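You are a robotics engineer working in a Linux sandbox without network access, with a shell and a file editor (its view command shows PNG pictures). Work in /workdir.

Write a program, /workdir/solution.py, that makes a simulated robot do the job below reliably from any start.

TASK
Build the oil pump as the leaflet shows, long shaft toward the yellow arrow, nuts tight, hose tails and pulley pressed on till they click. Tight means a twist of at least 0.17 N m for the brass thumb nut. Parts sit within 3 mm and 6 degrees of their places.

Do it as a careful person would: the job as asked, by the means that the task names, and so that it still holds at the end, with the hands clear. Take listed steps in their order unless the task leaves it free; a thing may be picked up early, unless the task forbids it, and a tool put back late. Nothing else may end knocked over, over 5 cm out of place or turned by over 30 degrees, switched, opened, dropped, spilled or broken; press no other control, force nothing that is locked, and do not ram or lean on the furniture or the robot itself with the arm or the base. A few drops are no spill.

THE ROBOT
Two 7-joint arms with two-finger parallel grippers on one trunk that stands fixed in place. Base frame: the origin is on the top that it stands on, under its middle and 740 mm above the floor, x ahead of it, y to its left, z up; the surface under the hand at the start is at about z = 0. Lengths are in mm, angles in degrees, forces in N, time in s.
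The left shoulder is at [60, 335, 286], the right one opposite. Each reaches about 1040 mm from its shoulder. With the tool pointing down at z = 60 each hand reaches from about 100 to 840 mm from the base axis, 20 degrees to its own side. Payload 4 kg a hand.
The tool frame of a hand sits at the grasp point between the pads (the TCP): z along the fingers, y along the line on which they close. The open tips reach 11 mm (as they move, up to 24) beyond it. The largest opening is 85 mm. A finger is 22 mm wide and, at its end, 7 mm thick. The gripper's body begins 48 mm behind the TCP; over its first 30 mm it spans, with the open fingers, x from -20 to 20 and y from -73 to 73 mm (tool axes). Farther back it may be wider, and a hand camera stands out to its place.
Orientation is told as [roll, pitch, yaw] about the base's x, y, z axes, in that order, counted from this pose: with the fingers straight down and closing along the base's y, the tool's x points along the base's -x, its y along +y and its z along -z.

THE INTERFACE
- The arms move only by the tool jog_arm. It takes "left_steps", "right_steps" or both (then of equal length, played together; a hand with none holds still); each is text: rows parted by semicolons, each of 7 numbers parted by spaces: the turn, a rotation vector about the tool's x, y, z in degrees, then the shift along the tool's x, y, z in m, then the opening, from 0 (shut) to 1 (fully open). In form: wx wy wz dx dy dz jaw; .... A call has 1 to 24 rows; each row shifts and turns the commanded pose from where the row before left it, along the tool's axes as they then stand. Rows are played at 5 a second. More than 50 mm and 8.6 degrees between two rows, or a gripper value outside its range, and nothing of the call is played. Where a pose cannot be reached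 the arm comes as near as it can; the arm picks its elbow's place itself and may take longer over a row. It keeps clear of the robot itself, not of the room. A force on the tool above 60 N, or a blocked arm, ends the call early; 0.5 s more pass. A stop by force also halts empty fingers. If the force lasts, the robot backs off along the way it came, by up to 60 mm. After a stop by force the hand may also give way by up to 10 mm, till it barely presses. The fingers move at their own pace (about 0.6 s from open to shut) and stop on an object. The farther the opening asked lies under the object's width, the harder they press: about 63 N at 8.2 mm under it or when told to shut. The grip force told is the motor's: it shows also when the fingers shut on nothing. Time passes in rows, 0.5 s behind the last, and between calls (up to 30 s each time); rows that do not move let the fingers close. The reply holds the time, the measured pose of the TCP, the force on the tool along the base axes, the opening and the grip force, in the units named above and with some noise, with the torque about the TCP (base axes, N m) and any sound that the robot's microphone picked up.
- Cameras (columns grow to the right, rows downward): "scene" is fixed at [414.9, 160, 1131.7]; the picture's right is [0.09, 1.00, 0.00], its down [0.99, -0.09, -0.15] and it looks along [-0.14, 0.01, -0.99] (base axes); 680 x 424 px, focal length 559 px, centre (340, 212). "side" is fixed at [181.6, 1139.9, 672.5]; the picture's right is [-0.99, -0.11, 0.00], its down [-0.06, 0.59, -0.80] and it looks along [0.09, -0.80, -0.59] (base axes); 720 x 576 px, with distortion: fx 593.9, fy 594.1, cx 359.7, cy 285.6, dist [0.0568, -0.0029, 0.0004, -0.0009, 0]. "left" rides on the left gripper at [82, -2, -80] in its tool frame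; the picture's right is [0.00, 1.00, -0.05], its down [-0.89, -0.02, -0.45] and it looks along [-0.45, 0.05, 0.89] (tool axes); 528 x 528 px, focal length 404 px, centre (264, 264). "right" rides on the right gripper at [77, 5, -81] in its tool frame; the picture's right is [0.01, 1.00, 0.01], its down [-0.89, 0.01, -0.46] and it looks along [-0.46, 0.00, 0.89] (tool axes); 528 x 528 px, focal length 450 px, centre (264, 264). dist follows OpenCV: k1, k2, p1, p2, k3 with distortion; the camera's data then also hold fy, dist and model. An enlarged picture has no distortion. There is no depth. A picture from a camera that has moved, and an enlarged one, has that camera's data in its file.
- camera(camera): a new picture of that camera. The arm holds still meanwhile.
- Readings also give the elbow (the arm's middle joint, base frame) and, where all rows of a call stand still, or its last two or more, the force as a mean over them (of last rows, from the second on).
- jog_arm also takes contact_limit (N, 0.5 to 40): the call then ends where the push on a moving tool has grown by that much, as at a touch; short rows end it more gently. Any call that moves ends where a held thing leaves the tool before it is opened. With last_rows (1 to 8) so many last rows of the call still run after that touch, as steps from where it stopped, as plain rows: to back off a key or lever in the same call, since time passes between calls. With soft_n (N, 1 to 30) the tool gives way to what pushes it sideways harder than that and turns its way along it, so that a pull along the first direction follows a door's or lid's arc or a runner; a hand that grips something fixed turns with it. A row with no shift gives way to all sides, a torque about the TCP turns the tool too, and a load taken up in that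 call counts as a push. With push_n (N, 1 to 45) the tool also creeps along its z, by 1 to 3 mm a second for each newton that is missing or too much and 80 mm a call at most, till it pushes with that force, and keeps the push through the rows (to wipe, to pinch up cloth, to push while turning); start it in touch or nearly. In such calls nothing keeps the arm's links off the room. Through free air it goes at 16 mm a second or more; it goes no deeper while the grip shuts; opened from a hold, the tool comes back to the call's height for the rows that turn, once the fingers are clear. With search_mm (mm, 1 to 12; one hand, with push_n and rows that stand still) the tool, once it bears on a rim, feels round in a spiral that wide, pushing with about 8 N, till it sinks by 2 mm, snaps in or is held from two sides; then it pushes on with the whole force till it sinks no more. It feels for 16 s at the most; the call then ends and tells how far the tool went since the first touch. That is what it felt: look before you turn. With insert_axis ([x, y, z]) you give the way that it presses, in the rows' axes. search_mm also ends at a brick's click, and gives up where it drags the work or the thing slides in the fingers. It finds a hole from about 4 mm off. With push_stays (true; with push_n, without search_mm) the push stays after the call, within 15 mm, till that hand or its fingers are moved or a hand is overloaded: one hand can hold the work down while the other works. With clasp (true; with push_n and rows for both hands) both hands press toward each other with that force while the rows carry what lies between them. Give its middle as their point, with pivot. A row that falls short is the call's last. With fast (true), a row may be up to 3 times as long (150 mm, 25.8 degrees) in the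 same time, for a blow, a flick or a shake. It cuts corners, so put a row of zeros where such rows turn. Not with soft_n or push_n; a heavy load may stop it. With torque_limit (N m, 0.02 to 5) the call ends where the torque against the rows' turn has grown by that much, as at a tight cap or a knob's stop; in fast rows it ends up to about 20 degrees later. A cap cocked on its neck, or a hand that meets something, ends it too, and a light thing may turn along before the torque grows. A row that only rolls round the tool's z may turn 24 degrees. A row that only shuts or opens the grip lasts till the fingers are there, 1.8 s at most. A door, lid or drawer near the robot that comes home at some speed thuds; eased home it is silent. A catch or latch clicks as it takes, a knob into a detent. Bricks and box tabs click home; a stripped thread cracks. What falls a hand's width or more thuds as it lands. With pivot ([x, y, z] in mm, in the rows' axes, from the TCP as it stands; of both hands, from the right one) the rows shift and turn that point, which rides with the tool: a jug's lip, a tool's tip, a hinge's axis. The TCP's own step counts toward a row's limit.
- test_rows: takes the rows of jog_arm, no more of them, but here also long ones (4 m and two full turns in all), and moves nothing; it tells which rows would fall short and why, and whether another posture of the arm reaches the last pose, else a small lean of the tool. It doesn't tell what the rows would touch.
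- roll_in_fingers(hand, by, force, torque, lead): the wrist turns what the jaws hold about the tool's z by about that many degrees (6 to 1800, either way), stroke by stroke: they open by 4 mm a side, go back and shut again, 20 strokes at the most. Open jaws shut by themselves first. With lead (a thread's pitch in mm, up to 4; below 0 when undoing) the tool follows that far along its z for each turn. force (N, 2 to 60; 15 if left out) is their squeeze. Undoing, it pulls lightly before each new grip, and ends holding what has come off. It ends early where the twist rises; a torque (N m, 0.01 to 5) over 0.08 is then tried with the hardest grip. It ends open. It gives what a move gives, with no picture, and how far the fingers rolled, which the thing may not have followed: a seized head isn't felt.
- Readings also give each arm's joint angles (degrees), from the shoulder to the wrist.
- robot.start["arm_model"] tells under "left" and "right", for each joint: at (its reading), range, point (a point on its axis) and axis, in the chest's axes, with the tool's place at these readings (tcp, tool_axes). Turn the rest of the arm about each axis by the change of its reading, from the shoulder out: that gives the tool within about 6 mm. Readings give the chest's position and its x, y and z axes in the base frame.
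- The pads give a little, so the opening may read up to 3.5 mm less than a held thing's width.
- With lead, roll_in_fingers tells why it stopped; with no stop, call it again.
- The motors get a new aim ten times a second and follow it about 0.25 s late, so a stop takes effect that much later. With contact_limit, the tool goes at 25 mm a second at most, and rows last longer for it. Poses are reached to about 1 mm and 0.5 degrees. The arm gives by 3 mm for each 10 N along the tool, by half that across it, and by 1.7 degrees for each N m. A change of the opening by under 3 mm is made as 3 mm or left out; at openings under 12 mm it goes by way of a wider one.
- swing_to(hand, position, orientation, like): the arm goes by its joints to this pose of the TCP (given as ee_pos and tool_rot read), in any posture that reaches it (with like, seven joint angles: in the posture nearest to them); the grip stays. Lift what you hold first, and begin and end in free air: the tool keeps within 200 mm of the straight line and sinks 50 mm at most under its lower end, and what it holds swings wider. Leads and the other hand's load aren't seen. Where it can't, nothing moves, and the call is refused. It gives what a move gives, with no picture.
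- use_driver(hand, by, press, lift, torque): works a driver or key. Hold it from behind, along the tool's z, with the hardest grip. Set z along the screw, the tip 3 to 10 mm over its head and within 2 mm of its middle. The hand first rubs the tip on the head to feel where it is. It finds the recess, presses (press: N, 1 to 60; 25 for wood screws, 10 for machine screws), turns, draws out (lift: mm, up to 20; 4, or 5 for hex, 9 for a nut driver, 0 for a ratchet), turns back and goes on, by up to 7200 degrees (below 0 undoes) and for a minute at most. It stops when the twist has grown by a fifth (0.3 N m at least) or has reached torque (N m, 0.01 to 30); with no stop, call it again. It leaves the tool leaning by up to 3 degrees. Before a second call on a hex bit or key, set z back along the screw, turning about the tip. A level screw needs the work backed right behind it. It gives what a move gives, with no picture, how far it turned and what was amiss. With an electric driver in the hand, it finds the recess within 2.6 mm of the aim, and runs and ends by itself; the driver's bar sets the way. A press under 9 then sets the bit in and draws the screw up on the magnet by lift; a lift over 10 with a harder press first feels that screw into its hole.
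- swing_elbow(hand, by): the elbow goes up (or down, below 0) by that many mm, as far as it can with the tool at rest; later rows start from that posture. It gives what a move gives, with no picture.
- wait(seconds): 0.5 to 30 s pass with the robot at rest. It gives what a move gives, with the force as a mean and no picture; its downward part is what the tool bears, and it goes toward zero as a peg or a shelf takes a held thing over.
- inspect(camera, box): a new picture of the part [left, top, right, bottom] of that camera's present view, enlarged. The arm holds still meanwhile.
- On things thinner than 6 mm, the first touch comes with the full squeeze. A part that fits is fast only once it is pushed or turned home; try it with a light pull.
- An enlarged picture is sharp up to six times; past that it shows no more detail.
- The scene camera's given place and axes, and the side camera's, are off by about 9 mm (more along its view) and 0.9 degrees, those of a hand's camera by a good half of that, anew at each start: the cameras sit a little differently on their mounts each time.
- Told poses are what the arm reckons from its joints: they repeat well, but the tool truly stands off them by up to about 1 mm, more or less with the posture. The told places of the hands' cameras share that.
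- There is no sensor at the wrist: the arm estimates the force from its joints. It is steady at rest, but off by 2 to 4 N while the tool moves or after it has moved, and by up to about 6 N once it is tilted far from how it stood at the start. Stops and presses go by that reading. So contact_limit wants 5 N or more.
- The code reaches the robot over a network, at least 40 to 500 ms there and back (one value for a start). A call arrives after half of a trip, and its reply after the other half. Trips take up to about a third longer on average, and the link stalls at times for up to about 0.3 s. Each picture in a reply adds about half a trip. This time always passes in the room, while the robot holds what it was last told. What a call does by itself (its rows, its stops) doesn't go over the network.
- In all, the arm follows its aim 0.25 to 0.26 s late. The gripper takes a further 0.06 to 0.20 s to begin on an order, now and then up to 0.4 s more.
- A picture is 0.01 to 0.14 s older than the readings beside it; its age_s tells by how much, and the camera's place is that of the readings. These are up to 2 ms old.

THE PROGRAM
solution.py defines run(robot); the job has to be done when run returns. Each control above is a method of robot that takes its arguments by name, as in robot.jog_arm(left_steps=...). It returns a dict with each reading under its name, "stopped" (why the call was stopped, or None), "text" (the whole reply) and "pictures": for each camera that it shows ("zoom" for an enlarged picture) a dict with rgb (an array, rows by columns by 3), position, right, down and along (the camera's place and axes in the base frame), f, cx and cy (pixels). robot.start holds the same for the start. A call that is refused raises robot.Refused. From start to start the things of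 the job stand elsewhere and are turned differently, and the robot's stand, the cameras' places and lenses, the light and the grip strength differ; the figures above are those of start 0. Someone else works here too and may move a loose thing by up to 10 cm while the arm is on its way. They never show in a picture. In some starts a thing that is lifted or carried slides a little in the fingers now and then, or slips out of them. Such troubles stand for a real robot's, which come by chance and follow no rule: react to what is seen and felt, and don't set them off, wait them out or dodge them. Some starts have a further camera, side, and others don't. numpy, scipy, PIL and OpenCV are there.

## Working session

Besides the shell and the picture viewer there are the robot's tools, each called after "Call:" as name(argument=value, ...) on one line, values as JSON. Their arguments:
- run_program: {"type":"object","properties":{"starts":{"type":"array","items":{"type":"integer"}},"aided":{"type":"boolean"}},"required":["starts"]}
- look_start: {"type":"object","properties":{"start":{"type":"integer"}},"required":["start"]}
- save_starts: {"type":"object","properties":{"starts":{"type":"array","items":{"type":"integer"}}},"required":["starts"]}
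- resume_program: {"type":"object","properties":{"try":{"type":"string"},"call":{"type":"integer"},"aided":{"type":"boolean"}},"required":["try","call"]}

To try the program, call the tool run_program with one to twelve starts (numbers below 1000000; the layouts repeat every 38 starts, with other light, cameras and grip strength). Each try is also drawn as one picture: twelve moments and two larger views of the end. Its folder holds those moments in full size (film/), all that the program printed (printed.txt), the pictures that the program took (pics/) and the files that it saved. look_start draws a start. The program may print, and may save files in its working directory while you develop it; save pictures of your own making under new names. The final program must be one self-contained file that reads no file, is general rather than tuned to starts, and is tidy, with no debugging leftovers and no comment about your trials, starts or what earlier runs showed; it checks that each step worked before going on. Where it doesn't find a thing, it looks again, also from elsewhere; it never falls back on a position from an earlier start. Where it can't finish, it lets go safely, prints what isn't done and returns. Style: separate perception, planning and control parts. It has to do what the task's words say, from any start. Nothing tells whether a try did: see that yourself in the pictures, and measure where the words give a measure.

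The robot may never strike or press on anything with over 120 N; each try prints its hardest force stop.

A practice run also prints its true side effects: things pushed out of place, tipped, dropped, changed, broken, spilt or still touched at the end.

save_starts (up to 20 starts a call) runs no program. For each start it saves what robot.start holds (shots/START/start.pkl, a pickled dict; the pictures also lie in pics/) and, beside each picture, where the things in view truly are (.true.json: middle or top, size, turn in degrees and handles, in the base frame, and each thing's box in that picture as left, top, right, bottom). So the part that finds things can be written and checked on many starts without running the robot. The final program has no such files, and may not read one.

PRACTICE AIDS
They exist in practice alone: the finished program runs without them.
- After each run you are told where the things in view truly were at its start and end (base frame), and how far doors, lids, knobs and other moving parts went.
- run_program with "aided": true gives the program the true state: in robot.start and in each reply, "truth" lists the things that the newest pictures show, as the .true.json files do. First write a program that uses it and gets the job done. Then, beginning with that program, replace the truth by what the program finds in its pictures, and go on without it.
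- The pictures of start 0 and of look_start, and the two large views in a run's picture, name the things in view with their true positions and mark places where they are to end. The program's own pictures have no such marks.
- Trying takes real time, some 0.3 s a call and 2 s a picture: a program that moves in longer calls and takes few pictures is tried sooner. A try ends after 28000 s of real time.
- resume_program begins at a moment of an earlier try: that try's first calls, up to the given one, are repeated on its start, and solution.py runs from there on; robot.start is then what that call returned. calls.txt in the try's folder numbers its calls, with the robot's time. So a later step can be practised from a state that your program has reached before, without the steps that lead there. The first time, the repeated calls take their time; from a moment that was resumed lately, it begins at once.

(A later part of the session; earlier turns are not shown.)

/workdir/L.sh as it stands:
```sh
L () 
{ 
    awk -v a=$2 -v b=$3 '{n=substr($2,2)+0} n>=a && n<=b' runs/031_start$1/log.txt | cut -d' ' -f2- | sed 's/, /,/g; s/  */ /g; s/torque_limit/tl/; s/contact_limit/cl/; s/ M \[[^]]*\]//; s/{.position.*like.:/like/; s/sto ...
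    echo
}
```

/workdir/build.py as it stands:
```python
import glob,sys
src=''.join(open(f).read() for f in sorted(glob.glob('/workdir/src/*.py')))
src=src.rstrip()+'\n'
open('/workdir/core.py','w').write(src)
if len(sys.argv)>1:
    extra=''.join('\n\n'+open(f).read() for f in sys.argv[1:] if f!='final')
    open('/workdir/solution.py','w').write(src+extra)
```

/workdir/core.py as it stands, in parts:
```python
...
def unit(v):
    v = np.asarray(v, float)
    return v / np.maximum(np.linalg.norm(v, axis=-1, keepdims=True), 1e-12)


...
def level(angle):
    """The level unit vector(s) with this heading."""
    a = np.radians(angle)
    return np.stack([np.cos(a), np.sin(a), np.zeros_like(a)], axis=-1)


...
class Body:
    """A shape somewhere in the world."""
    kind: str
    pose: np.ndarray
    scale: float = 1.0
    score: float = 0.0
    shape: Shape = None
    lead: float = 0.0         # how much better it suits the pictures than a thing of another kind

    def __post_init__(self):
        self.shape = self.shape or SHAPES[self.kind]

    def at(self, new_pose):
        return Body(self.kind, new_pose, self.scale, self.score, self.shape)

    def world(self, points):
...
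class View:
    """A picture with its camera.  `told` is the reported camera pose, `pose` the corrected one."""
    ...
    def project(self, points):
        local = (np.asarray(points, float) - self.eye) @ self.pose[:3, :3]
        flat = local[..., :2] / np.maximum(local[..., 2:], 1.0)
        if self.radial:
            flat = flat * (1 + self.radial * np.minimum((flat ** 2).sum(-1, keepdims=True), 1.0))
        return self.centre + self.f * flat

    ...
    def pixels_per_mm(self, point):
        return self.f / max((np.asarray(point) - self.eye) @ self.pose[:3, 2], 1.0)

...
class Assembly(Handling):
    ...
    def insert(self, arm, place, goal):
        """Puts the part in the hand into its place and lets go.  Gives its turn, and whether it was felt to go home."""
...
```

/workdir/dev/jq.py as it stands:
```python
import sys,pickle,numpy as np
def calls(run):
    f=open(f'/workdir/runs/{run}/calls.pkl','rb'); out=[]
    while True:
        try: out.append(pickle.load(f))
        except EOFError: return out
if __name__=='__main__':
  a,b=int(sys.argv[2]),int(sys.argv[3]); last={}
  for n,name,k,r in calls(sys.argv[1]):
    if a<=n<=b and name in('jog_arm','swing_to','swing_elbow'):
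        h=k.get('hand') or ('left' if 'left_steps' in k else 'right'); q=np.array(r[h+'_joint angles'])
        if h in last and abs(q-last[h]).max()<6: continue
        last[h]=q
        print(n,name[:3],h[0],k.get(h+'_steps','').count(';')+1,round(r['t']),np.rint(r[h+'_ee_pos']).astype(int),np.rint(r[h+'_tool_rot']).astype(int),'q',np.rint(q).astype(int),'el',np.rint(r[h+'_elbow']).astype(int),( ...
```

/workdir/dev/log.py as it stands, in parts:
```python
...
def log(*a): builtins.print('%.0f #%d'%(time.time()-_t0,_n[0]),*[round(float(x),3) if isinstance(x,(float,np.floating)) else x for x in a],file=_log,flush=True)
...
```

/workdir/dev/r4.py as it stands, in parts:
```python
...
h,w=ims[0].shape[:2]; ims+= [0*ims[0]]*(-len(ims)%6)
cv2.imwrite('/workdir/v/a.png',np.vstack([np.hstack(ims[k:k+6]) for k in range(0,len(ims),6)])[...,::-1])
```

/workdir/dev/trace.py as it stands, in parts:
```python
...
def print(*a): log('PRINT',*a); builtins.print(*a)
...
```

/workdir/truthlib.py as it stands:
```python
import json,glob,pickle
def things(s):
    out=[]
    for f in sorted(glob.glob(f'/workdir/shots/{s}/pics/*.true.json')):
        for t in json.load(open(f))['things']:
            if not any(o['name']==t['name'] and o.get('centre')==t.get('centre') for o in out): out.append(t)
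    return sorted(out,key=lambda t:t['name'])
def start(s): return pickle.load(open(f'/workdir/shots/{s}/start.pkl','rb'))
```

```bash
cd /workdir && cat > dev/leaf.py <<'E'
import sys; sys.path.insert(0,'/workdir')
import json,glob,cv2,numpy as np
from core import *
from truthlib import *
res=[]
for s in range(100):
    T=[t for t in things(s) if 'leaflet' in t['name']]
    if not T: continue
    t=T[0]; c=np.array(t['centre']); w,d,h=t['size']; yaw=t['yaw']
    ex=level(yaw); ey=level(yaw+90)
    best_=None
    for name,p in start(s)['pictures'].items():
        v=View(p)
        up=(ey*d+Z*h) if h>20 else ey*d
        n=unit(np.cross(ex,up))
        a,b=np.meshgrid(np.linspace(-.55,.55,440),np.linspace(.6,-.6,330))
        P=c+a[...,None]*ex*w+b[...,None]*up
        if (P-v.eye).reshape(-1,3).dot(p['along']).min()<20: continue
        uv=v.project(P).astype(np.float32)
        H,W=p['rgb'].shape[:2]
        vis=((uv[...,0]>0)&(uv[...,0]<W)&(uv[...,1]>0)&(uv[...,1]<H)).mean()
        q=vis**3*v.pixels_per_mm(c)*max(0,unit(v.eye-c)@n)
        if best_ is None or q>best_[0]: best_=(q,s,name,cv2.remap(np.ascontiguousarray(p['rgb']),uv[...,0],uv[...,1],cv2.INTER_CUBIC))
    if best_: res.append(best_)
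res.sort(key=lambda r:-r[0]); print([(round(r[0],2),r[1],r[2]) for r in res[:16]])
ims=[]
for q,s,name,im in res[:16]:
    im=im.copy(); cv2.putText(im,f'{s} {name}',(4,16),0,.6,(255,0,0),2); ims.append(im)
cv2.imwrite('/workdir/v/a.png',np.vstack([np.hstack(ims[i:i+4]) for i in range(0,16,4)])[...,::-1])
E
OMP_NUM_THREADS=1 python3 dev/leaf.py
```

```text
[(np.float64(0.73), 23, 'left'), (np.float64(0.7), 57, 'right'), (np.float64(0.67), 21, 'left'), (np.float64(0.64), 63, 'right'), (np.float64(0.61), 37, 'left'), (np.float64(0.55), 61, 'left'), (np.float64(0.53), 66, 'side'), (np.float64(0.52), 96, 'left'), (np.float64(0.51), 38, 'side'), (np.float64(0.51), 50, 'side'), (np.float64(0.51), 83, 'side'), (np.float64(0.49), 92, 'side'), (np.float64(0.49), 81, 'left'), (np.float64(0.49), 16, 'right'), (np.float64(0.48), 59, 'side'), (np.float64(0.47), 19, 'side')]
```

View /workdir/v/a.png

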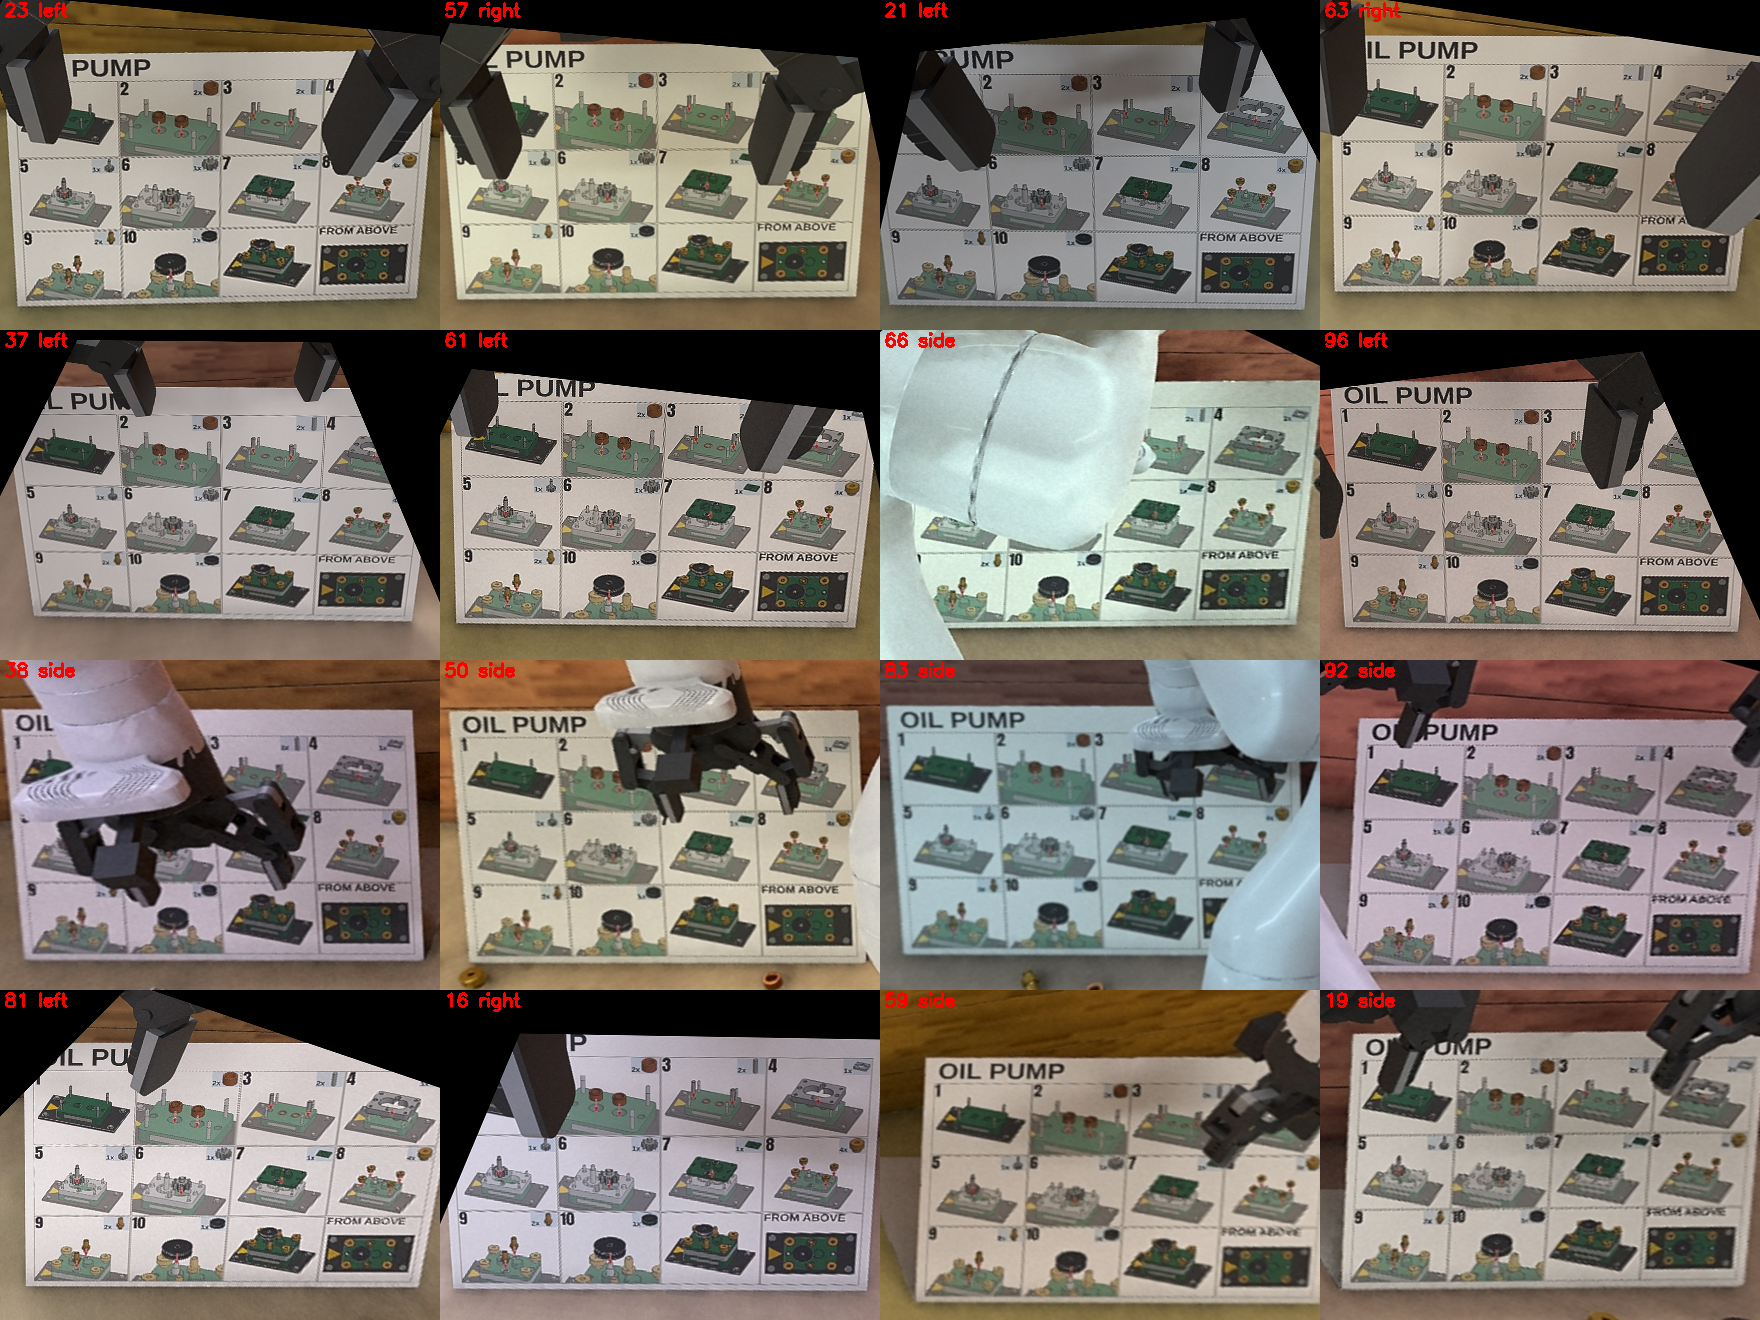

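```bash
cd /workdir && python3 - <<'E'
import os,re
from collections import defaultdict
D=defaultdict(list)
for r in sorted(os.listdir('runs')):
    m=re.match(r'(\d+)_start(\d+)',r)
    if m and int(m[1]) in (14,24,25,27,29,31) and os.path.exists(f'runs/{r}/log.txt'): D[int(m[2])%38].append(m[1])
for l in range(38): print(l,D[l],end='; ')
E
python3 build.py dev/log.py dev/trace.py; rm -rf src_032; cp -r src src_032; df -h /workdir | tail -1
```

```text
0 ['014', '029']; 1 ['014', '027', '031']; 2 ['025', '031']; 3 ['027', '029']; 4 ['014', '027']; 5 ['025', '031']; 6 ['027', '029']; 7 ['027', '029']; 8 ['027', '029']; 9 ['027', '029']; 10 ['014', '027']; 11 ['025', '031']; 12 ['027', '029']; 13 ['027', '029']; 14 ['024']; 15 ['024']; 16 ['024', '029', '031']; 17 ['024']; 18 ['027', '031']; 19 ['027']; 20 ['024']; 21 ['024']; 22 ['024']; 23 ['024']; 24 ['025', '031']; 25 ['029']; 26 ['024']; 27 ['024']; 28 ['024']; 29 ['025']; 30 ['025']; 31 ['025', '031']; 32 ['025']; 33 ['025']; 34 ['025', '031']; 35 ['025']; 36 ['025', '031']; 37 ['024']; /dev/vda        252G   15G   68G  18% /
```

Call:
run_program(starts=[1524,1530,1539,1534,1535,1537,1540,1541,1542,1543])

```text
start 1524: the program ran to its end; ended at 1529 s after 691 calls; force stops 0; side effects: none; picture: runs/032_start1524/film.png
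truly, at the start (base frame, mm): gear case middle [251.0, 408.0, 9.0], turned -106.0 degrees; pump cover middle [578.0, 235.0, 12.0], turned -35.0 degrees; long shaft gear middle [302.0, -102.0, 41.0], turned -95.0 degrees; short shaft gear middle [172.0, -294.0, 22.0], turned -98.0 degrees; bronze bush middle [442.0, -46.0, 6.0], turned 124.0 degrees; dowel pin middle [259.0, -296.0, 25.0], turned -97.0 degrees; bronze bush middle [396.0, -199.0, 6.0], turned -12.0 degrees; dowel pin middle [254.0, -339.0, 25.0], turned -97.0 degrees; hose tail middle [158.0, -144.0, 7.0], turned 139.0 degrees; hose tail middle [429.0, -330.0, 7.0], turned 161.0 degrees; brass thumb nut middle [417.0, 452.0, 9.0], turned 162.0 degrees; brass thumb nut middle [426.0, 129.0, 9.0], turned 92.0 degrees; brass thumb nut middle [268.0, 235.0, 9.0], turned -17.0 degrees; brass thumb nut middle [187.0, 81.0, 9.0], turned 16.0 degrees; belt pulley middle [417.0, -137.0, 7.0], turned 8.0 degrees; oil pump leaflet middle [610.0, -101.0, 141.0], turned -94.0 degrees
truly, at the end (base frame, mm): gear case middle [314.0, 12.0, 42.0], turned -94.0 degrees; pump cover middle [314.0, 12.0, 65.0], turned -94.0 degrees; long shaft gear middle [315.0, 29.0, 61.0], turned -69.0 degrees; short shaft gear middle [313.0, -6.0, 42.0], turned -136.0 degrees; bronze bush middle [313.0, -6.0, 25.0], turned 148.0 degrees; dowel pin middle [310.0, -39.0, 39.0], turned -15.0 degrees; bronze bush middle [315.0, 29.0, 25.0], turned 57.0 degrees; dowel pin middle [317.0, 62.0, 39.0], turned -60.0 degrees; hose tail middle [345.0, 9.0, 75.0], turned 60.0 degrees; hose tail middle [283.0, 14.0, 75.0], turned -44.0 degrees; brass thumb nut middle [343.0, -39.0, 72.0], turned 139.0 degrees; brass thumb nut middle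 [284.0, 62.0, 72.0], turned -128.0 degrees; brass thumb nut middle [278.0, -35.0, 72.0], turned -39.0 degrees; brass thumb nut middle [350.0, 57.0, 72.0], turned -113.0 degrees; belt pulley middle [315.0, 29.0, 99.0], turned 155.0 degrees; jerrycan cap middle [588.0, -601.0, 189.0], turned -74.0 degrees
Trying again: the gear case slipped out of the fingers.
Trying again: the pump cover had been mistaken.
Trying again: the hose tail slipped out of the fingers.
Trying again: the belt pulley was not gripped.
The oil pump is built.

start 1530: the program ran to its end; ended at 1379 s after 655 calls; force stops 0; side effects: none; picture: runs/032_start1530/film.png
truly, at the start (base frame, mm): gear case middle [207.0, 719.0, 1.0], turned 98.0 degrees; pump cover middle [260.0, 501.0, 3.0], turned -68.0 degrees; long shaft gear middle [87.0, 242.0, 33.0], turned 13.0 degrees; short shaft gear middle [86.0, 73.0, 13.0], turned -162.0 degrees; bronze bush middle [378.0, 269.0, -3.0], turned 120.0 degrees; dowel pin middle [237.0, -51.0, 17.0], turned -90.0 degrees; bronze bush middle [352.0, -112.0, -3.0], turned 100.0 degrees; dowel pin middle [237.0, -96.0, 17.0], turned -90.0 degrees; hose tail middle [92.0, -72.0, -1.0], turned -88.0 degrees; hose tail middle [374.0, 140.0, -1.0], turned -61.0 degrees; brass thumb nut middle [18.0, 465.0, 1.0], turned -143.0 degrees; brass thumb nut middle [434.0, 542.0, 1.0], turned -2.0 degrees; brass thumb nut middle [331.0, 648.0, 1.0], turned 134.0 degrees; brass thumb nut middle [368.0, 332.0, 1.0], turned 144.0 degrees; belt pulley middle [404.0, 33.0, -2.0], turned 145.0 degrees; parts block middle [261.0, -6.0, -1.0], turned -90.0 degrees
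truly, at the end (base frame, mm): gear case middle [269.0, 248.0, 34.0], turned 92.0 degrees; pump cover middle [269.0, 248.0, 57.0], turned -88.0 degrees; long shaft gear middle [268.0, 266.0, 54.0], turned 45.0 degrees; short shaft gear middle [270.0, 230.0, 34.0], turned -130.0 degrees; bronze bush middle [268.0, 266.0, 17.0], turned -148.0 degrees; dowel pin middle [267.0, 300.0, 31.0], turned -72.0 degrees; bronze bush middle [270.0, 231.0, 17.0], turned -166.0 degrees; dowel pin middle [271.0, 197.0, 31.0], turned -118.0 degrees; hose tail middle [301.0, 249.0, 67.0], turned -102.0 degrees; hose tail middle [237.0, 247.0, 67.0], turned -58.0 degrees; brass thumb nut middle [237.0, 198.0, 65.0], turned 119.0 degrees; brass thumb nut middle [305.0, 200.0, 65.0], turned 148.0 degrees; brass thumb nut middle [234.0, 297.0, 65.0], turned 108.0 degrees; brass thumb nut middle [301.0, 299.0, 65.0], turned -7.0 degrees; belt pulley middle [268.0, 266.0, 93.0], turned -137.0 degrees; jerrycan cap middle [606.0, -332.0, 180.0], turned -68.0 degrees
The oil pump is built.

start 1539: the program ran to its end; ended at 1405 s after 664 calls; force stops 0; side effects: none; picture: runs/032_start1539/film.png
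truly, at the start (base frame, mm): gear case middle [227.0, 182.0, 2.0], turned 18.0 degrees; pump cover middle [441.0, -3.0, 5.0], turned 1.0 degrees; long shaft gear middle [306.0, -147.0, 41.0], turned 78.0 degrees; short shaft gear middle [197.0, -211.0, 14.0], turned 2.0 degrees; bronze bush middle [322.0, -295.0, 7.0], turned -46.0 degrees; dowel pin middle [268.0, -519.0, 18.0], turned -7.0 degrees; bronze bush middle [372.0, 128.0, -1.0], turned 101.0 degrees; dowel pin middle [259.0, -560.0, 18.0], turned 152.0 degrees; hose tail middle [290.0, 44.0, 1.0], turned -78.0 degrees; hose tail middle [177.0, -270.0, 1.0], turned 132.0 degrees; brass thumb nut middle [260.0, -291.0, 3.0], turned 44.0 degrees; brass thumb nut middle [469.0, -304.0, 3.0], turned -21.0 degrees; brass thumb nut middle [394.0, 196.0, 3.0], turned 105.0 degrees; brass thumb nut middle [398.0, -150.0, 3.0], turned -81.0 degrees; belt pulley middle [457.0, -426.0, 0.0], turned -109.0 degrees; oil pump leaflet middle [621.0, -282.0, 116.0], turned -88.0 degrees
truly, at the end (base frame, mm): gear case middle [330.0, -226.0, 34.0], turned 93.0 degrees; pump cover middle [329.0, -226.0, 56.0], turned -87.0 degrees; long shaft gear middle [329.0, -209.0, 53.0], turned 112.0 degrees; short shaft gear middle [330.0, -242.0, 34.0], turned -15.0 degrees; bronze bush middle [330.0, -242.0, 18.0], turned -13.0 degrees; dowel pin middle [327.0, -177.0, 31.0], turned 41.0 degrees; bronze bush middle [329.0, -209.0, 18.0], turned 108.0 degrees; dowel pin middle [332.0, -274.0, 31.0], turned 170.0 degrees; hose tail middle [300.0, -227.0, 66.0], turned 33.0 degrees; hose tail middle [359.0, -224.0, 66.0], turned 48.0 degrees; brass thumb nut middle [358.0, -177.0, 63.0], turned 17.0 degrees; brass thumb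 nut middle [300.0, -274.0, 63.0], turned 176.0 degrees; brass thumb nut middle [364.0, -270.0, 63.0], turned 69.0 degrees; brass thumb nut middle [295.0, -181.0, 63.0], turned -135.0 degrees; belt pulley middle [329.0, -209.0, 90.0], turned 15.0 degrees; parts block middle [300.0, -483.0, 1.0], turned -103.0 degrees
The oil pump is built.

start 1534: the program ran to its end; ended at 1714 s after 694 calls; force stops 0; side effects: none; picture: runs/032_start1534/film.png
truly, at the start (base frame, mm): gear case middle [189.0, 383.0, 1.0], turned -86.0 degrees; pump cover middle [390.0, -72.0, 4.0], turned -92.0 degrees; long shaft gear middle [386.0, 61.0, 32.0], turned -51.0 degrees; short shaft gear middle [236.0, -508.0, 13.0], turned -62.0 degrees; bronze bush middle [219.0, 152.0, -2.0], turned 151.0 degrees; dowel pin middle [228.0, -375.0, 17.0], turned -123.0 degrees; bronze bush middle [439.0, -202.0, -2.0], turned 144.0 degrees; dowel pin middle [238.0, -416.0, 17.0], turned -137.0 degrees; hose tail middle [351.0, -195.0, -1.0], turned 75.0 degrees; hose tail middle [402.0, -475.0, -1.0], turned -85.0 degrees; brass thumb nut middle [176.0, -194.0, 1.0], turned 164.0 degrees; brass thumb nut middle [194.0, 222.0, 1.0], turned 178.0 degrees; brass thumb nut middle [95.0, -25.0, 1.0], turned 161.0 degrees; brass thumb nut middle [361.0, 131.0, 1.0], turned -29.0 degrees; belt pulley middle [406.0, -302.0, -1.0], turned -122.0 degrees; jerrycan cap middle [644.0, -585.0, 182.0], turned -41.0 degrees
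truly, at the end (base frame, mm): gear case middle [277.0, -64.0, 33.0], turned -87.0 degrees; pump cover middle [277.0, -64.0, 54.0], turned -87.0 degrees; long shaft gear middle [276.0, -47.0, 52.0], turned -93.0 degrees; short shaft gear middle [277.0, -81.0, 33.0], turned 82.0 degrees; bronze bush middle [276.0, -47.0, 17.0], turned 151.0 degrees; dowel pin middle [279.0, -112.0, 30.0], turned 149.0 degrees; bronze bush middle [277.0, -81.0, 17.0], turned 37.0 degrees; dowel pin middle [274.0, -15.0, 30.0], turned -72.0 degrees; hose tail middle [306.0, -62.0, 64.0], turned -57.0 degrees; hose tail middle [247.0, -65.0, 64.0], turned 63.0 degrees; brass thumb nut middle [310.0, -108.0, 61.0], turned -15.0 degrees; brass thumb nut middle [305.0, -15.0, 61.0], turned 59.0 degrees; brass thumb nut middle [247.0, -112.0, 61.0], turned -14.0 degrees; brass thumb nut middle [242.0, -19.0, 61.0], turned 171.0 degrees; belt pulley middle [276.0, -47.0, 88.0], turned -13.0 degrees; jerrycan cap middle [644.0, -585.0, 182.0], turned -41.0 degrees
Trying again: the hose tail slipped out of the fingers.
The oil pump is built.

start 1535: the program ran to its end; ended at 1430 s after 649 calls; force stops 0; side effects: none; picture: runs/032_start1535/film.png
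truly, at the start (base frame, mm): gear case middle [229.0, 211.0, 6.0], turned -79.0 degrees; pump cover middle [424.0, 288.0, 9.0], turned 170.0 degrees; long shaft gear middle [394.0, -96.0, 38.0], turned 30.0 degrees; short shaft gear middle [380.0, -200.0, 18.0], turned 169.0 degrees; bronze bush middle [428.0, 76.0, 3.0], turned 142.0 degrees; dowel pin middle [237.0, -279.0, 22.0], turned -92.0 degrees; bronze bush middle [127.0, -254.0, 3.0], turned 0.0 degrees; dowel pin middle [235.0, -322.0, 22.0], turned -92.0 degrees; hose tail middle [105.0, 6.0, 4.0], turned -65.0 degrees; hose tail middle [434.0, -237.0, 4.0], turned -79.0 degrees; brass thumb nut middle [221.0, -23.0, 6.0], turned -36.0 degrees; brass thumb nut middle [379.0, 398.0, 6.0], turned 0.0 degrees; brass thumb nut middle [193.0, 446.0, 6.0], turned -152.0 degrees; brass thumb nut middle [174.0, 368.0, 6.0], turned -111.0 degrees; belt pulley middle [392.0, -329.0, 4.0], turned 104.0 degrees; oil pump leaflet middle [579.0, -91.0, 120.0], turned -91.0 degrees
truly, at the end (base frame, mm): gear case middle [296.0, 12.0, 39.0], turned -92.0 degrees; pump cover middle [296.0, 12.0, 61.0], turned -92.0 degrees; long shaft gear middle [297.0, 30.0, 58.0], turned 117.0 degrees; short shaft gear middle [295.0, -6.0, 38.0], turned -176.0 degrees; bronze bush middle [297.0, 29.0, 22.0], turned 70.0 degrees; dowel pin middle [298.0, 62.0, 36.0], turned -154.0 degrees; bronze bush middle [295.0, -5.0, 22.0], turned 73.0 degrees; dowel pin middle [294.0, -38.0, 36.0], turned -153.0 degrees; hose tail middle [266.0, 13.0, 71.0], turned -62.0 degrees; hose tail middle [327.0, 11.0, 71.0], turned 43.0 degrees; brass thumb nut middle [266.0, 61.0, 68.0], turned 10.0 degrees; brass thumb nut middle [327.0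, -37.0, 68.0], turned 102.0 degrees; brass thumb nut middle [331.0, 59.0, 68.0], turned -127.0 degrees; brass thumb nut middle [262.0, -34.0, 68.0], turned -77.0 degrees; belt pulley middle [297.0, 30.0, 95.0], turned -154.0 degrees; small jerrycan middle [624.0, -581.0, 106.0], turned -72.0 degrees
The oil pump is built.

start 1537: the program ran to its end; ended at 1676 s after 676 calls; force stops 0; side effects: none; picture: runs/032_start1537/film.png
truly, at the start (base frame, mm): gear case middle [21.0, 199.0, 4.0], turned -148.0 degrees; pump cover middle [338.0, 487.0, 7.0], turned -58.0 degrees; long shaft gear middle [54.0, -151.0, 36.0], turned -13.0 degrees; short shaft gear middle [358.0, -50.0, 17.0], turned 5.0 degrees; bronze bush middle [91.0, -34.0, 1.0], turned 159.0 degrees; dowel pin middle [231.0, -258.0, 21.0], turned 55.0 degrees; bronze bush middle [376.0, -131.0, 1.0], turned -156.0 degrees; dowel pin middle [237.0, -301.0, 21.0], turned 162.0 degrees; hose tail middle [354.0, -276.0, 2.0], turned -114.0 degrees; hose tail middle [170.0, -415.0, 2.0], turned 134.0 degrees; brass thumb nut middle [263.0, 218.0, 4.0], turned -114.0 degrees; brass thumb nut middle [328.0, 91.0, 4.0], turned 8.0 degrees; brass thumb nut middle [202.0, 267.0, 4.0], turned -53.0 degrees; brass thumb nut middle [335.0, 308.0, 4.0], turned 1.0 degrees; belt pulley middle [483.0, -236.0, 2.0], turned 114.0 degrees; oil pump leaflet middle [567.0, 114.0, 136.0], turned -78.0 degrees
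truly, at the end (base frame, mm): gear case middle [248.0, 12.0, 37.0], turned 96.0 degrees; pump cover middle [248.0, 12.0, 60.0], turned -84.0 degrees; long shaft gear middle [246.0, 30.0, 57.0], turned 113.0 degrees; short shaft gear middle [250.0, -5.0, 37.0], turned 25.0 degrees; bronze bush middle [250.0, -5.0, 20.0], turned 170.0 degrees; dowel pin middle [254.0, -38.0, 34.0], turned 31.0 degrees; bronze bush middle [246.0, 30.0, 20.0], turned -6.0 degrees; dowel pin middle [242.0, 63.0, 34.0], turned 169.0 degrees; hose tail middle [217.0, 9.0, 70.0], turned -40.0 degrees; hose tail middle [279.0, 16.0, 70.0], turned -39.0 degrees; brass thumb nut middle [286.0, -33.0, 67.0], turned 25.0 degrees; brass thumb nut middle [210.0, 57.0, 67.0], turned -163.0 degrees; brass thumb nut middle [220.0, -40.0, 67.0], turned 84.0 degrees; brass thumb nut middle [275.0, 64.0, 67.0], turned 153.0 degrees; belt pulley middle [246.0, 30.0, 95.0], turned 151.0 degrees; jerrycan cap middle [654.0, -524.0, 184.0], turned -103.0 degrees
The oil pump is built.

start 1540: the program ran to its end; ended at 1603 s after 706 calls; force stops 0; side effects: none; picture: runs/032_start1540/film.png
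truly, at the start (base frame, mm): gear case middle [418.0, 205.0, 8.0], turned 47.0 degrees; pump cover middle [234.0, 329.0, 11.0], turned -85.0 degrees; long shaft gear middle [454.0, -407.0, 40.0], turned 106.0 degrees; short shaft gear middle [83.0, -64.0, 21.0], turned 111.0 degrees; bronze bush middle [402.0, -215.0, 5.0], turned 27.0 degrees; dowel pin middle [237.0, -291.0, 24.0], turned 89.0 degrees; bronze bush middle [56.0, -238.0, 5.0], turned -131.0 degrees; dowel pin middle [231.0, -334.0, 24.0], turned -54.0 degrees; hose tail middle [170.0, 20.0, 6.0], turned 40.0 degrees; hose tail middle [369.0, -156.0, 6.0], turned -178.0 degrees; brass thumb nut middle [115.0, 152.0, 8.0], turned 68.0 degrees; brass thumb nut middle [249.0, 138.0, 8.0], turned -76.0 degrees; brass thumb nut middle [410.0, -278.0, 8.0], turned -127.0 degrees; brass thumb nut middle [266.0, 490.0, 8.0], turned 132.0 degrees; belt pulley middle [413.0, 364.0, 6.0], turned 103.0 degrees; oil pump leaflet middle [626.0, -50.0, 135.0], turned -104.0 degrees
truly, at the end (base frame, mm): gear case middle [308.0, -6.0, 41.0], turned -96.0 degrees; pump cover middle [308.0, -6.0, 64.0], turned -97.0 degrees; long shaft gear middle [310.0, 11.0, 61.0], turned 128.0 degrees; short shaft gear middle [306.0, -24.0, 41.0], turned 130.0 degrees; bronze bush middle [310.0, 11.0, 24.0], turned 34.0 degrees; dowel pin middle [314.0, 44.0, 38.0], turned 97.0 degrees; dowel pin middle [302.0, -57.0, 38.0], turned -31.0 degrees; hose tail middle [339.0, -10.0, 74.0], turned -67.0 degrees; hose tail middle [277.0, -2.0, 74.0], turned -156.0 degrees; brass thumb nut middle [346.0, 39.0, 71.0], turned -13.0 degrees; brass thumb nut middle [280.0, 46.0, 71.0], turned -116.0 degrees; brass thumb nut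 middle [336.0, -59.0, 71.0], turned 79.0 degrees; brass thumb nut middle [269.0, -51.0, 71.0], turned 47.0 degrees; belt pulley middle [310.0, 11.0, 99.0], turned 113.0 degrees; parts block middle [267.0, -250.0, 7.0], turned -99.0 degrees; jerrycan cap middle [616.0, -662.0, 188.0], turned -52.0 degrees
Trying again: the pump cover had been mistaken.
The oil pump is built.

start 1541: the program ran to its end; ended at 1556 s after 684 calls; force stops 0; side effects: none; picture: runs/032_start1541/film.png
truly, at the start (base frame, mm): gear case middle [430.0, 237.0, 7.0], turned -45.0 degrees; pump cover middle [192.0, 197.0, 10.0], turned -4.0 degrees; long shaft gear middle [405.0, -58.0, 40.0], turned 172.0 degrees; short shaft gear middle [341.0, -322.0, 20.0], turned -68.0 degrees; bronze bush middle [402.0, 394.0, 3.0], turned 87.0 degrees; dowel pin middle [206.0, -222.0, 24.0], turned -129.0 degrees; bronze bush middle [433.0, -168.0, 3.0], turned -177.0 degrees; dowel pin middle [213.0, -266.0, 24.0], turned 33.0 degrees; hose tail middle [249.0, 72.0, 7.0], turned 116.0 degrees; hose tail middle [379.0, -142.0, 5.0], turned -101.0 degrees; brass thumb nut middle [452.0, 403.0, 7.0], turned 21.0 degrees; brass thumb nut middle [432.0, 484.0, 7.0], turned 119.0 degrees; brass thumb nut middle [53.0, -119.0, 7.0], turned 102.0 degrees; brass thumb nut middle [152.0, 303.0, 7.0], turned 44.0 degrees; belt pulley middle [424.0, 60.0, 5.0], turned 177.0 degrees; jerrycan cap middle [599.0, -519.0, 187.0], turned -98.0 degrees
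truly, at the end (base frame, mm): gear case middle [320.0, 103.0, 41.0], turned -97.0 degrees; pump cover middle [320.0, 103.0, 64.0], turned -97.0 degrees; long shaft gear middle [322.0, 121.0, 61.0], turned -115.0 degrees; short shaft gear middle [318.0, 85.0, 41.0], turned -23.0 degrees; bronze bush middle [318.0, 86.0, 23.0], turned 67.0 degrees; dowel pin middle [326.0, 155.0, 38.0], turned -134.0 degrees; bronze bush middle [322.0, 121.0, 23.0], turned -131.0 degrees; dowel pin middle [314.0, 52.0, 38.0], turned -2.0 degrees; hose tail middle [352.0, 99.0, 74.0], turned 57.0 degrees; hose tail middle [288.0, 107.0, 74.0], turned -67.0 degrees; brass thumb nut middle [348.0, 50.0, 71.0], turned 93.0 degrees; brass thumb nut middle [292.0, 157.0, 71.0], turned -36.0 degrees; brass thumb nut middle [360.0, 149.0, 71.0], turned -85.0 degrees; brass thumb nut middle [280.0, 58.0, 71.0], turned -37.0 degrees; belt pulley middle [322.0, 121.0, 100.0], turned 49.0 degrees; jerrycan cap middle [599.0, -519.0, 187.0], turned -98.0 degrees
Trying again: the pump cover was not gripped.
Trying again: no hose tail was within reach.
Trying again: no hose tail was within reach.
The oil pump is built.

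start 1542: the program ran to its end; ended at 1575 s after 717 calls; force stops 0; side effects: none; picture: runs/032_start1542/film.png
truly, at the start (base frame, mm): gear case middle [384.0, 162.0, 10.0], turned -153.0 degrees; pump cover middle [508.0, 275.0, 12.0], turned 101.0 degrees; long shaft gear middle [429.0, -228.0, 42.0], turned 122.0 degrees; short shaft gear middle [211.0, -121.0, 22.0], turned 14.0 degrees; bronze bush middle [300.0, 249.0, 7.0], turned 153.0 degrees; dowel pin middle [161.0, -349.0, 26.0], turned 147.0 degrees; bronze bush middle [448.0, -98.0, 7.0], turned 175.0 degrees; dowel pin middle [157.0, -392.0, 26.0], turned -142.0 degrees; hose tail middle [303.0, -347.0, 8.0], turned -161.0 degrees; hose tail middle [286.0, -272.0, 8.0], turned 70.0 degrees; brass thumb nut middle [474.0, -14.0, 10.0], turned -9.0 degrees; brass thumb nut middle [145.0, 2.0, 10.0], turned -89.0 degrees; brass thumb nut middle [209.0, 316.0, 10.0], turned -126.0 degrees; brass thumb nut middle [402.0, 26.0, 10.0], turned -50.0 degrees; belt pulley middle [439.0, -424.0, 8.0], turned 20.0 degrees; oil pump leaflet middle [629.0, -29.0, 131.0], turned -85.0 degrees
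truly, at the end (base frame, mm): gear case middle [300.0, -53.0, 43.0], turned 91.0 degrees; pump cover middle [300.0, -53.0, 65.0], turned -89.0 degrees; long shaft gear middle [300.0, -35.0, 62.0], turned -132.0 degrees; short shaft gear middle [301.0, -70.0, 42.0], turned -27.0 degrees; bronze bush middle [301.0, -70.0, 26.0], turned -129.0 degrees; dowel pin middle [301.0, -103.0, 40.0], turned -122.0 degrees; bronze bush middle [300.0, -35.0, 26.0], turned 172.0 degrees; dowel pin middle [299.0, -3.0, 40.0], turned -110.0 degrees; hose tail middle [331.0, -52.0, 75.0], turned -59.0 degrees; hose tail middle [269.0, -54.0, 75.0], turned -164.0 degrees; brass thumb nut middle [269.0, -102.0, 72.0], turned 168.0 degrees; brass thumb nut middle [334.0, -100.0, 72.0], turned 13.0 degrees; brass thumb nut middle [332.0, -4.0, 72.0], turned 24.0 degrees; brass thumb nut middle [267.0, -5.0, 72.0], turned 151.0 degrees; belt pulley middle [300.0, -35.0, 100.0], turned 126.0 degrees; jerrycan cap middle [661.0, -546.0, 190.0], turned -119.0 degrees
The oil pump is built.

start 1543: the program ran to its end; ended at 1547 s after 644 calls; force stops 0; side effects: none; picture: runs/032_start1543/film.png
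truly, at the start (base frame, mm): gear case middle [346.0, 257.0, 8.0], turned 137.0 degrees; pump cover middle [286.0, 424.0, 11.0], turned 92.0 degrees; long shaft gear middle [213.0, -95.0, 40.0], turned 90.0 degrees; short shaft gear middle [450.0, -353.0, 21.0], turned 86.0 degrees; bronze bush middle [305.0, -230.0, 5.0], turned 4.0 degrees; dowel pin middle [333.0, -449.0, 24.0], turned 15.0 degrees; bronze bush middle [431.0, -255.0, 5.0], turned -138.0 degrees; dowel pin middle [351.0, -489.0, 24.0], turned 43.0 degrees; hose tail middle [433.0, -213.0, 6.0], turned -171.0 degrees; hose tail middle [232.0, -207.0, 6.0], turned 1.0 degrees; brass thumb nut middle [286.0, 125.0, 9.0], turned -29.0 degrees; brass thumb nut middle [144.0, 231.0, 9.0], turned 149.0 degrees; brass thumb nut middle [235.0, 259.0, 9.0], turned -133.0 degrees; brass thumb nut middle [392.0, 36.0, 9.0], turned -180.0 degrees; belt pulley middle [543.0, -310.0, 6.0], turned -149.0 degrees; oil pump leaflet middle [613.0, 19.0, 128.0], turned -81.0 degrees
truly, at the end (base frame, mm): gear case middle [316.0, -90.0, 41.0], turned -87.0 degrees; pump cover middle [316.0, -90.0, 63.0], turned -87.0 degrees; long shaft gear middle [316.0, -73.0, 60.0], turned 48.0 degrees; short shaft gear middle [317.0, -107.0, 41.0], turned 120.0 degrees; bronze bush middle [317.0, -107.0, 24.0], turned 8.0 degrees; dowel pin middle [319.0, -140.0, 38.0], turned 122.0 degrees; bronze bush middle [315.0, -73.0, 24.0], turned -165.0 degrees; dowel pin middle [314.0, -40.0, 38.0], turned -102.0 degrees; hose tail middle [286.0, -92.0, 73.0], turned -177.0 degrees; hose tail middle [347.0, -89.0, 73.0], turned -62.0 degrees; brass thumb nut middle [351.0, -136.0, 70.0], turned 23.0 degrees; brass thumb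 nut middle [286.0, -139.0, 70.0], turned -172.0 degrees; brass thumb nut middle [347.0, -41.0, 70.0], turned -143.0 degrees; brass thumb nut middle [282.0, -44.0, 70.0], turned -111.0 degrees; belt pulley middle [316.0, -73.0, 98.0], turned -101.0 degrees; parts block middle [336.0, -401.0, 7.0], turned -66.0 degrees
Trying again: the gear case slipped out of the fingers.
The oil pump is built.
```

```bash
cd /workdir; export OMP_NUM_THREADS=1; cd dev && python3 audit.py $(ls ../runs | grep ^032_) | cut -c1-520
```

```text
032_start1524 calls 691 Fmax 40 q3 83 snaps 3 nuts ['..........sT0.28T0.28', '..........sT0.28T0.28', '............sT0.28T0.28', '...........sT0.28T0.28']
   odd [(188, 'stopped in row 5 (left hand): the held thing left the tool; the comman'), (613, 'stopped in row 8 (left hand): the held thing left the tool; the comman')]
   #189 gear case slipped out of the fingers. | #256 pump cover had been mistaken. | #567 put down | #612 put down | #614 hose tail slipped out of the fingers. | #660 belt pulley was not gripped.
   felt ['-0.1', '0.0', '0.0', '-0.1'] low [(678, 'pump', 0.295), (688, 'pump', 0.304)]
032_start1530 calls 655 Fmax 42 q3 40 snaps 3 nuts ['........sT0.28T0.28', '...........sT0.28T0.28', '........sT0.28T0.28', '.........sT0.28T0.28']
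   odd []
   #259 put down | #471 put down | #584 put down
   felt ['-0.2', '-0.0', '0.1', '-0.0'] low []
032_start1534 calls 694 Fmax 39 q3 38 snaps 3 nuts ['.........sT0.28T0.28', '.........sT0.28T0.28', '.........sT0.28xsT0.28T0.28', '..........sT0.28T0.28']
   odd [(595, 'stopped in row 1 (right hand): the held thing left the tool; the comma')]
   #510 put down | #592 put down | #596 hose tail slipped out of the fingers. | #634 put down
   felt ['0.0', '-0.1', '-0.1', '0.2'] low []
032_start1535 calls 649 Fmax 26 q3 39 snaps 3 nuts ['.........sT0.28T0.28', '.........sxsT0.28T0.28', '..........sT0.28T0.28', '.........sT0.28T0.28']
   odd []
   #396 put down | #475 put down | #550 put down | #590 put down
   felt ['-0.2', '-0.1', '-0.3', '-0.3'] low []
032_start1537 calls 676 Fmax 39 q3 39 snaps 3 nuts ['.........sT0.28T0.28', '.........sT0.28T0.28', '.........sT0.28T0.28', '.........sT0.28T0.28']
   odd []
   #578 put down | #619 put down
   felt ['-0.0', '-0.2', '0.0', '-0.2'] low [(675, 'pump', 0.415)]
032_start1539 calls 664 Fmax 44 q3 40 snaps 3 nuts ['sx.sx...........sT0.28T0.28', '..........sT0.28T0.28', '...........sT0.28T0.28', '....sx.....sT0.28T0.28']
   odd [(634, 'F7 M1.0')]
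   #597 put down | #617 REFUSED swing_to it found no way there; nothing
   felt ['-0.1', '-0.3', '-0.2', '-0.1', '0.5'] low [(651, 'pump', 0.32), (661, 'pump', 0.366)]
032_start1540 calls 706 Fmax 21 q3 38 snaps 3 nuts ['...........sT0.28T0.28', '..........sT0.28T0.28', '..........sT0.28T0.28', '..........sT0.28T0.28']
   odd []
   #319 pump cover had been mistaken. | #651 put down
   felt ['-0.0', '-0.3', '-0.3', '0.0'] low []
032_start1541 calls 684 Fmax 33 q3 40 snaps 3 nuts ['.........sT0.28T0.28', '.........sT0.28T0.28', '.........sT0.28T0.28', '.........sT0.28T0.28']
   odd []
   #234 pump cover was not gripped. | #459 put down | #534 put down | #588 PRINT Trying again: no hose tail was within reach. | #600 PRINT Trying again: no hose tail was within reach. | #614 put down
   felt ['-0.0', '-0.2', '-0.0', '-0.0', '0.6', '0.8'] low [(659, 'pump', 0.391)]
032_start1542 calls 717 Fmax 31 q3 38 snaps 3 nuts ['...........sT0.28T0.28', '...........sT0.28T0.28', '...........sT0.28T0.28', '...........sT0.28T0.28']
   odd []
   #660 put down
   felt ['0.0', '0.1', '-0.2', '-0.2'] low []
032_start1543 calls 644 Fmax 45 q3 38 snaps 3 nuts ['........sT0.28T0.28', '........sxsT0.28xsT0.28T0.28', '........sT0.28T0.28', '........sT0.28T0.28']
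   odd [(197, 'stopped in row 6 (right hand): the held thing left the tool; the comma')]
   #198 gear case slipped out of the fingers. | #482 put down | #576 put down
   felt ['-0.1', '-0.3', '0.3', '0.2', '0.0'] low []
```

```bash
cd /workdir && sed -i 's/031_start/032_start/' L.sh && . ./L.sh && L 1541 574 618; cd dev; python3 q23.py 032 | cut -c1-300
```

```text
#574 jog_ r 12 {'cl': 8} t 1335.0 [288.3,107.2,121.2] [0.0,-0.2,-177.6] F [-0.7,-1.7,0.6] o 0.0 30.1 q3 18.7 STOP 12 touch
#575 jog_ r 2 t 1336.2 [288.3,106.9,121.1] [-0.4,0.0,-177.6] F [-0.2,-0.2,6.8] o 0.0 26.7 q3 18.6 
#576 jog_ r 2 t 1337.3 [288.2,106.7,121.0] [-0.6,0.2,-177.6] F [0.3,-0.8,13.2] o 0.0 26.7 q3 18.6 
#577 jog_ r 2 t 1338.4 [288.3,106.7,120.9] [-0.9,0.2,-177.6] F [-0.7,-0.9,20.1] o 0.0 27.2 q3 18.5 
#578 jog_ r 2 t 1339.6 [288.2,106.6,120.8] [-1.1,0.3,-177.6] F [-1.1,-1.2,26.5] o 0.0 27.2 q3 18.5 
#579 jog_ r 2 t 1340.7 [288.0,106.4,119.7] [-1.3,0.5,-177.6] F [-1.1,-1.6,31.9] o 0.0 27.2 q3 18.4 heard: snap
#580 jog_ r 3 t 1342.0 [288.3,105.8,119.9] [-1.4,0.4,-177.7] F [0.2,-1.9,0.3] o 0.0 29.8 q3 18.2 
#581 jog_ r 4 t 1343.6 [288.8,105.1,169.8] [-1.4,0.4,-177.7] F [-1.7,-1.7,-0.5] o 0.0 30.0 q3 19.2 
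#581 felt rise 0.633
#581 ===== hose tail (0,-32)
#581 DRAG
#582 jog_ r 1 t 1353.5 [288.5,104.6,187.3] [-1.4,0.4,-177.6] F [0.1,-2.6,0.5] o 0.0 30.0 q3 19.4 
#583 swin r 1 like [78.0,22.0,0.0,107.1,26.1,48.0,-90.3]} t 1356.5 [248.3,71.6,187.2] [0.1,20.2,-174.9] F [-0.8,-2.2,0.9] o 0.0 29.8 q3 -0.3 
#584 jog_ r 5 t 1358.3 [248.2,72.2,80.0] [0.1,20.1,-174.9] F [-1.0,-1.8,0.5] o 0.0 29.6 q3 5.0 
#585 jog_ r 1 t 1359.2 [248.3,72.2,80.4] [0.1,20.1,-174.9] F [-1.0,-1.8,0.5] o 0.0 29.8 q3 5.0 
#586 jog_ r 14 {'cl': 6} t 1363.0 [248.7,72.1,41.6] [0.1,20.1,-174.9] F [-0.6,-2.2,0.0] o 0.0 29.9 q3 8.3 STOP 14 touch
#587 jog_ r 10 {'cl': 15} t 1365.7 [231.5,67.6,40.0] [0.1,20.1,-174.9] F [-0.9,-0.9,-0.5] o 0.0 30.2 q3 9.3 
#588 jog_ r 5 t 1367.5 [231.9,68.5,100.1] [0.1,20.1,-174.9] F [-0.7,-2.9,-0.1] o 0.0 29.6 q3 4.9 
#588 PRINT Trying again: no hose tail was within reach.
#589 jog_ r 9 t 1370.3 [211.6,41.5,261.6] [2.8,22.9,-144.9] F [-1.2,-1.9,-0.3] o 85.2 0.0 q3 -5.3 
#595 found [('bl',223,-175),('pu',423,60),('ho',248,71)]
#595 DRAG
#596 jog_ r 7 t 1386.4 [247.5,69.8,79.9] [0.1,20.1,-175.1] F [-0.1,-2.0,-0.3] o 0.0 29.2 q3 6.1 
#597 jog_ r 1 t 1387.4 [247.5,69.9,80.3] [0.0,20.0,-175.1] F [-0.2,-1.9,-0.2] o 0.0 28.7 q3 6.1 
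#598 jog_ r 14 {'cl': 6} t 1391.3 [247.6,70.7,41.6] [0.1,20.0,-175.1] F [0.1,-1.5,1.5] o 0.0 28.9 q3 9.2 STOP 14 touch
#599 jog_ r 10 {'cl': 15} t 1394.0 [229.2,69.9,40.0] [0.0,20.1,-175.1] F [0.7,-2.5,-0.6] o 0.0 29.6 q3 9.9 
#600 jog_ r 5 t 1395.7 [229.3,70.3,99.6] [0.0,20.0,-175.1] F [0.3,-2.3,-0.1] o 0.0 29.1 q3 5.9 
#600 PRINT Trying again: no hose tail was within reach.
#601 jog_ r 13 t 1399.3 [231.1,26.6,261.1] [2.8,23.0,-114.9] F [-0.5,-3.1,-0.5] o 85.2 0.1 q3 -6.1 
#607 found [('bl',222,-173),('pu',423,60),('ho',246,67)]
#607 chosen right cost 322.588 direct False open 46.315 width 42.315 tilt 23.967 [246.43 67.45 5.44]
#608 jog_ r 18 t 1417.5 [202.4,60.2,105.6] [1.1,-23.9,6.3] F [0.2,-2.6,0.4] o 45.9 0.1 q3 -16.5 
#609 recognise hose tail -> hose tail [-0.11 -0.58 0. ] ang 0.573 tilt 96.087 score 0.852
#610 jog_ r 2 {'cl': 12} t 1420.1 [216.2,61.7,74.1] [1.0,-23.8,6.3] F [0.0,-1.2,0.5] o 45.9 0.0 q3 -13.2 
#611 jog_ r 11 {'cl': 9} t 1423.1 [238.4,65.0,23.8] [1.1,-23.8,5.8] F [0.4,-2.9,1.0] o 45.9 0.1 q3 -7.4 
#612 jog_ r 1 t 1424.9 [238.1,65.6,23.8] [1.1,-23.9,5.8] F [-0.2,-1.3,1.1] o 42.9 36.4 q3 -7.4 
#613 held False [-0.06 -0.17 0.05] [ 0.12 -0.02 0.19] score 0.859
#614 jog_ r 6 t 1427.2 [238.2,65.1,49.0] [1.1,-23.9,5.8] F [-1.3,-2.0,-2.6] o 42.9 36.3 q3 -10.4 
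#614 put down
#615 jog_ r 21 t 1433.8 [508.7,-249.4,51.9] [1.5,-0.1,-118.0] F [0.2,-0.7,-0.2] o 42.9 36.5 q3 1.9 
#616 held True [-0.21 0.22 -0.17] [ 0.05 -0. -0.2 ] score 0.772
#617 jog_ r 3 {'cl': 9} t 1435.5 [509.4,-249.4,38.3] [1.5,-0.2,-118.0] F [-1.2,-2.7,0.7] o 42.9 36.8 q3 1.8 
#618 jog_ r 8 {'cl': 6} t 1437.8 [510.6,-249.6,27.1] [1.6,-0.1,-118.0] F [-0.8,-1.7,3.4] o 42.9 36.6 q3 1.8 

032_start1530 586 l 20 q0 [ 85.  40.  -0. 104.   0.  42.   2.] pred [ 67.  61.  24.  58. -30.  67. -72.] got [  46.   64.  -30.   57.   22.   65. -100.] maxq4 103.0 minq6 49.0 minq2 31.0 rate [2. 4. 2. 3. 2. 7. 6.]
032_start1542 637 l 20 q0 [ 47.  51. -11.  95. -58.  25. 108.] pred [113.  51.  24. 103.  41.  62.  39.] got [103.  49.   8. 102.  51.  69.  31.] maxq4 103.0 minq6 30.0 minq2 33.0 rate [5. 5. 4. 2. 7. 6. 7.]
[[-175. -126. -175.    2. -175. -117. -175.]
 [ 175.  126.  175.  145.  175.  117.  175.]]
```

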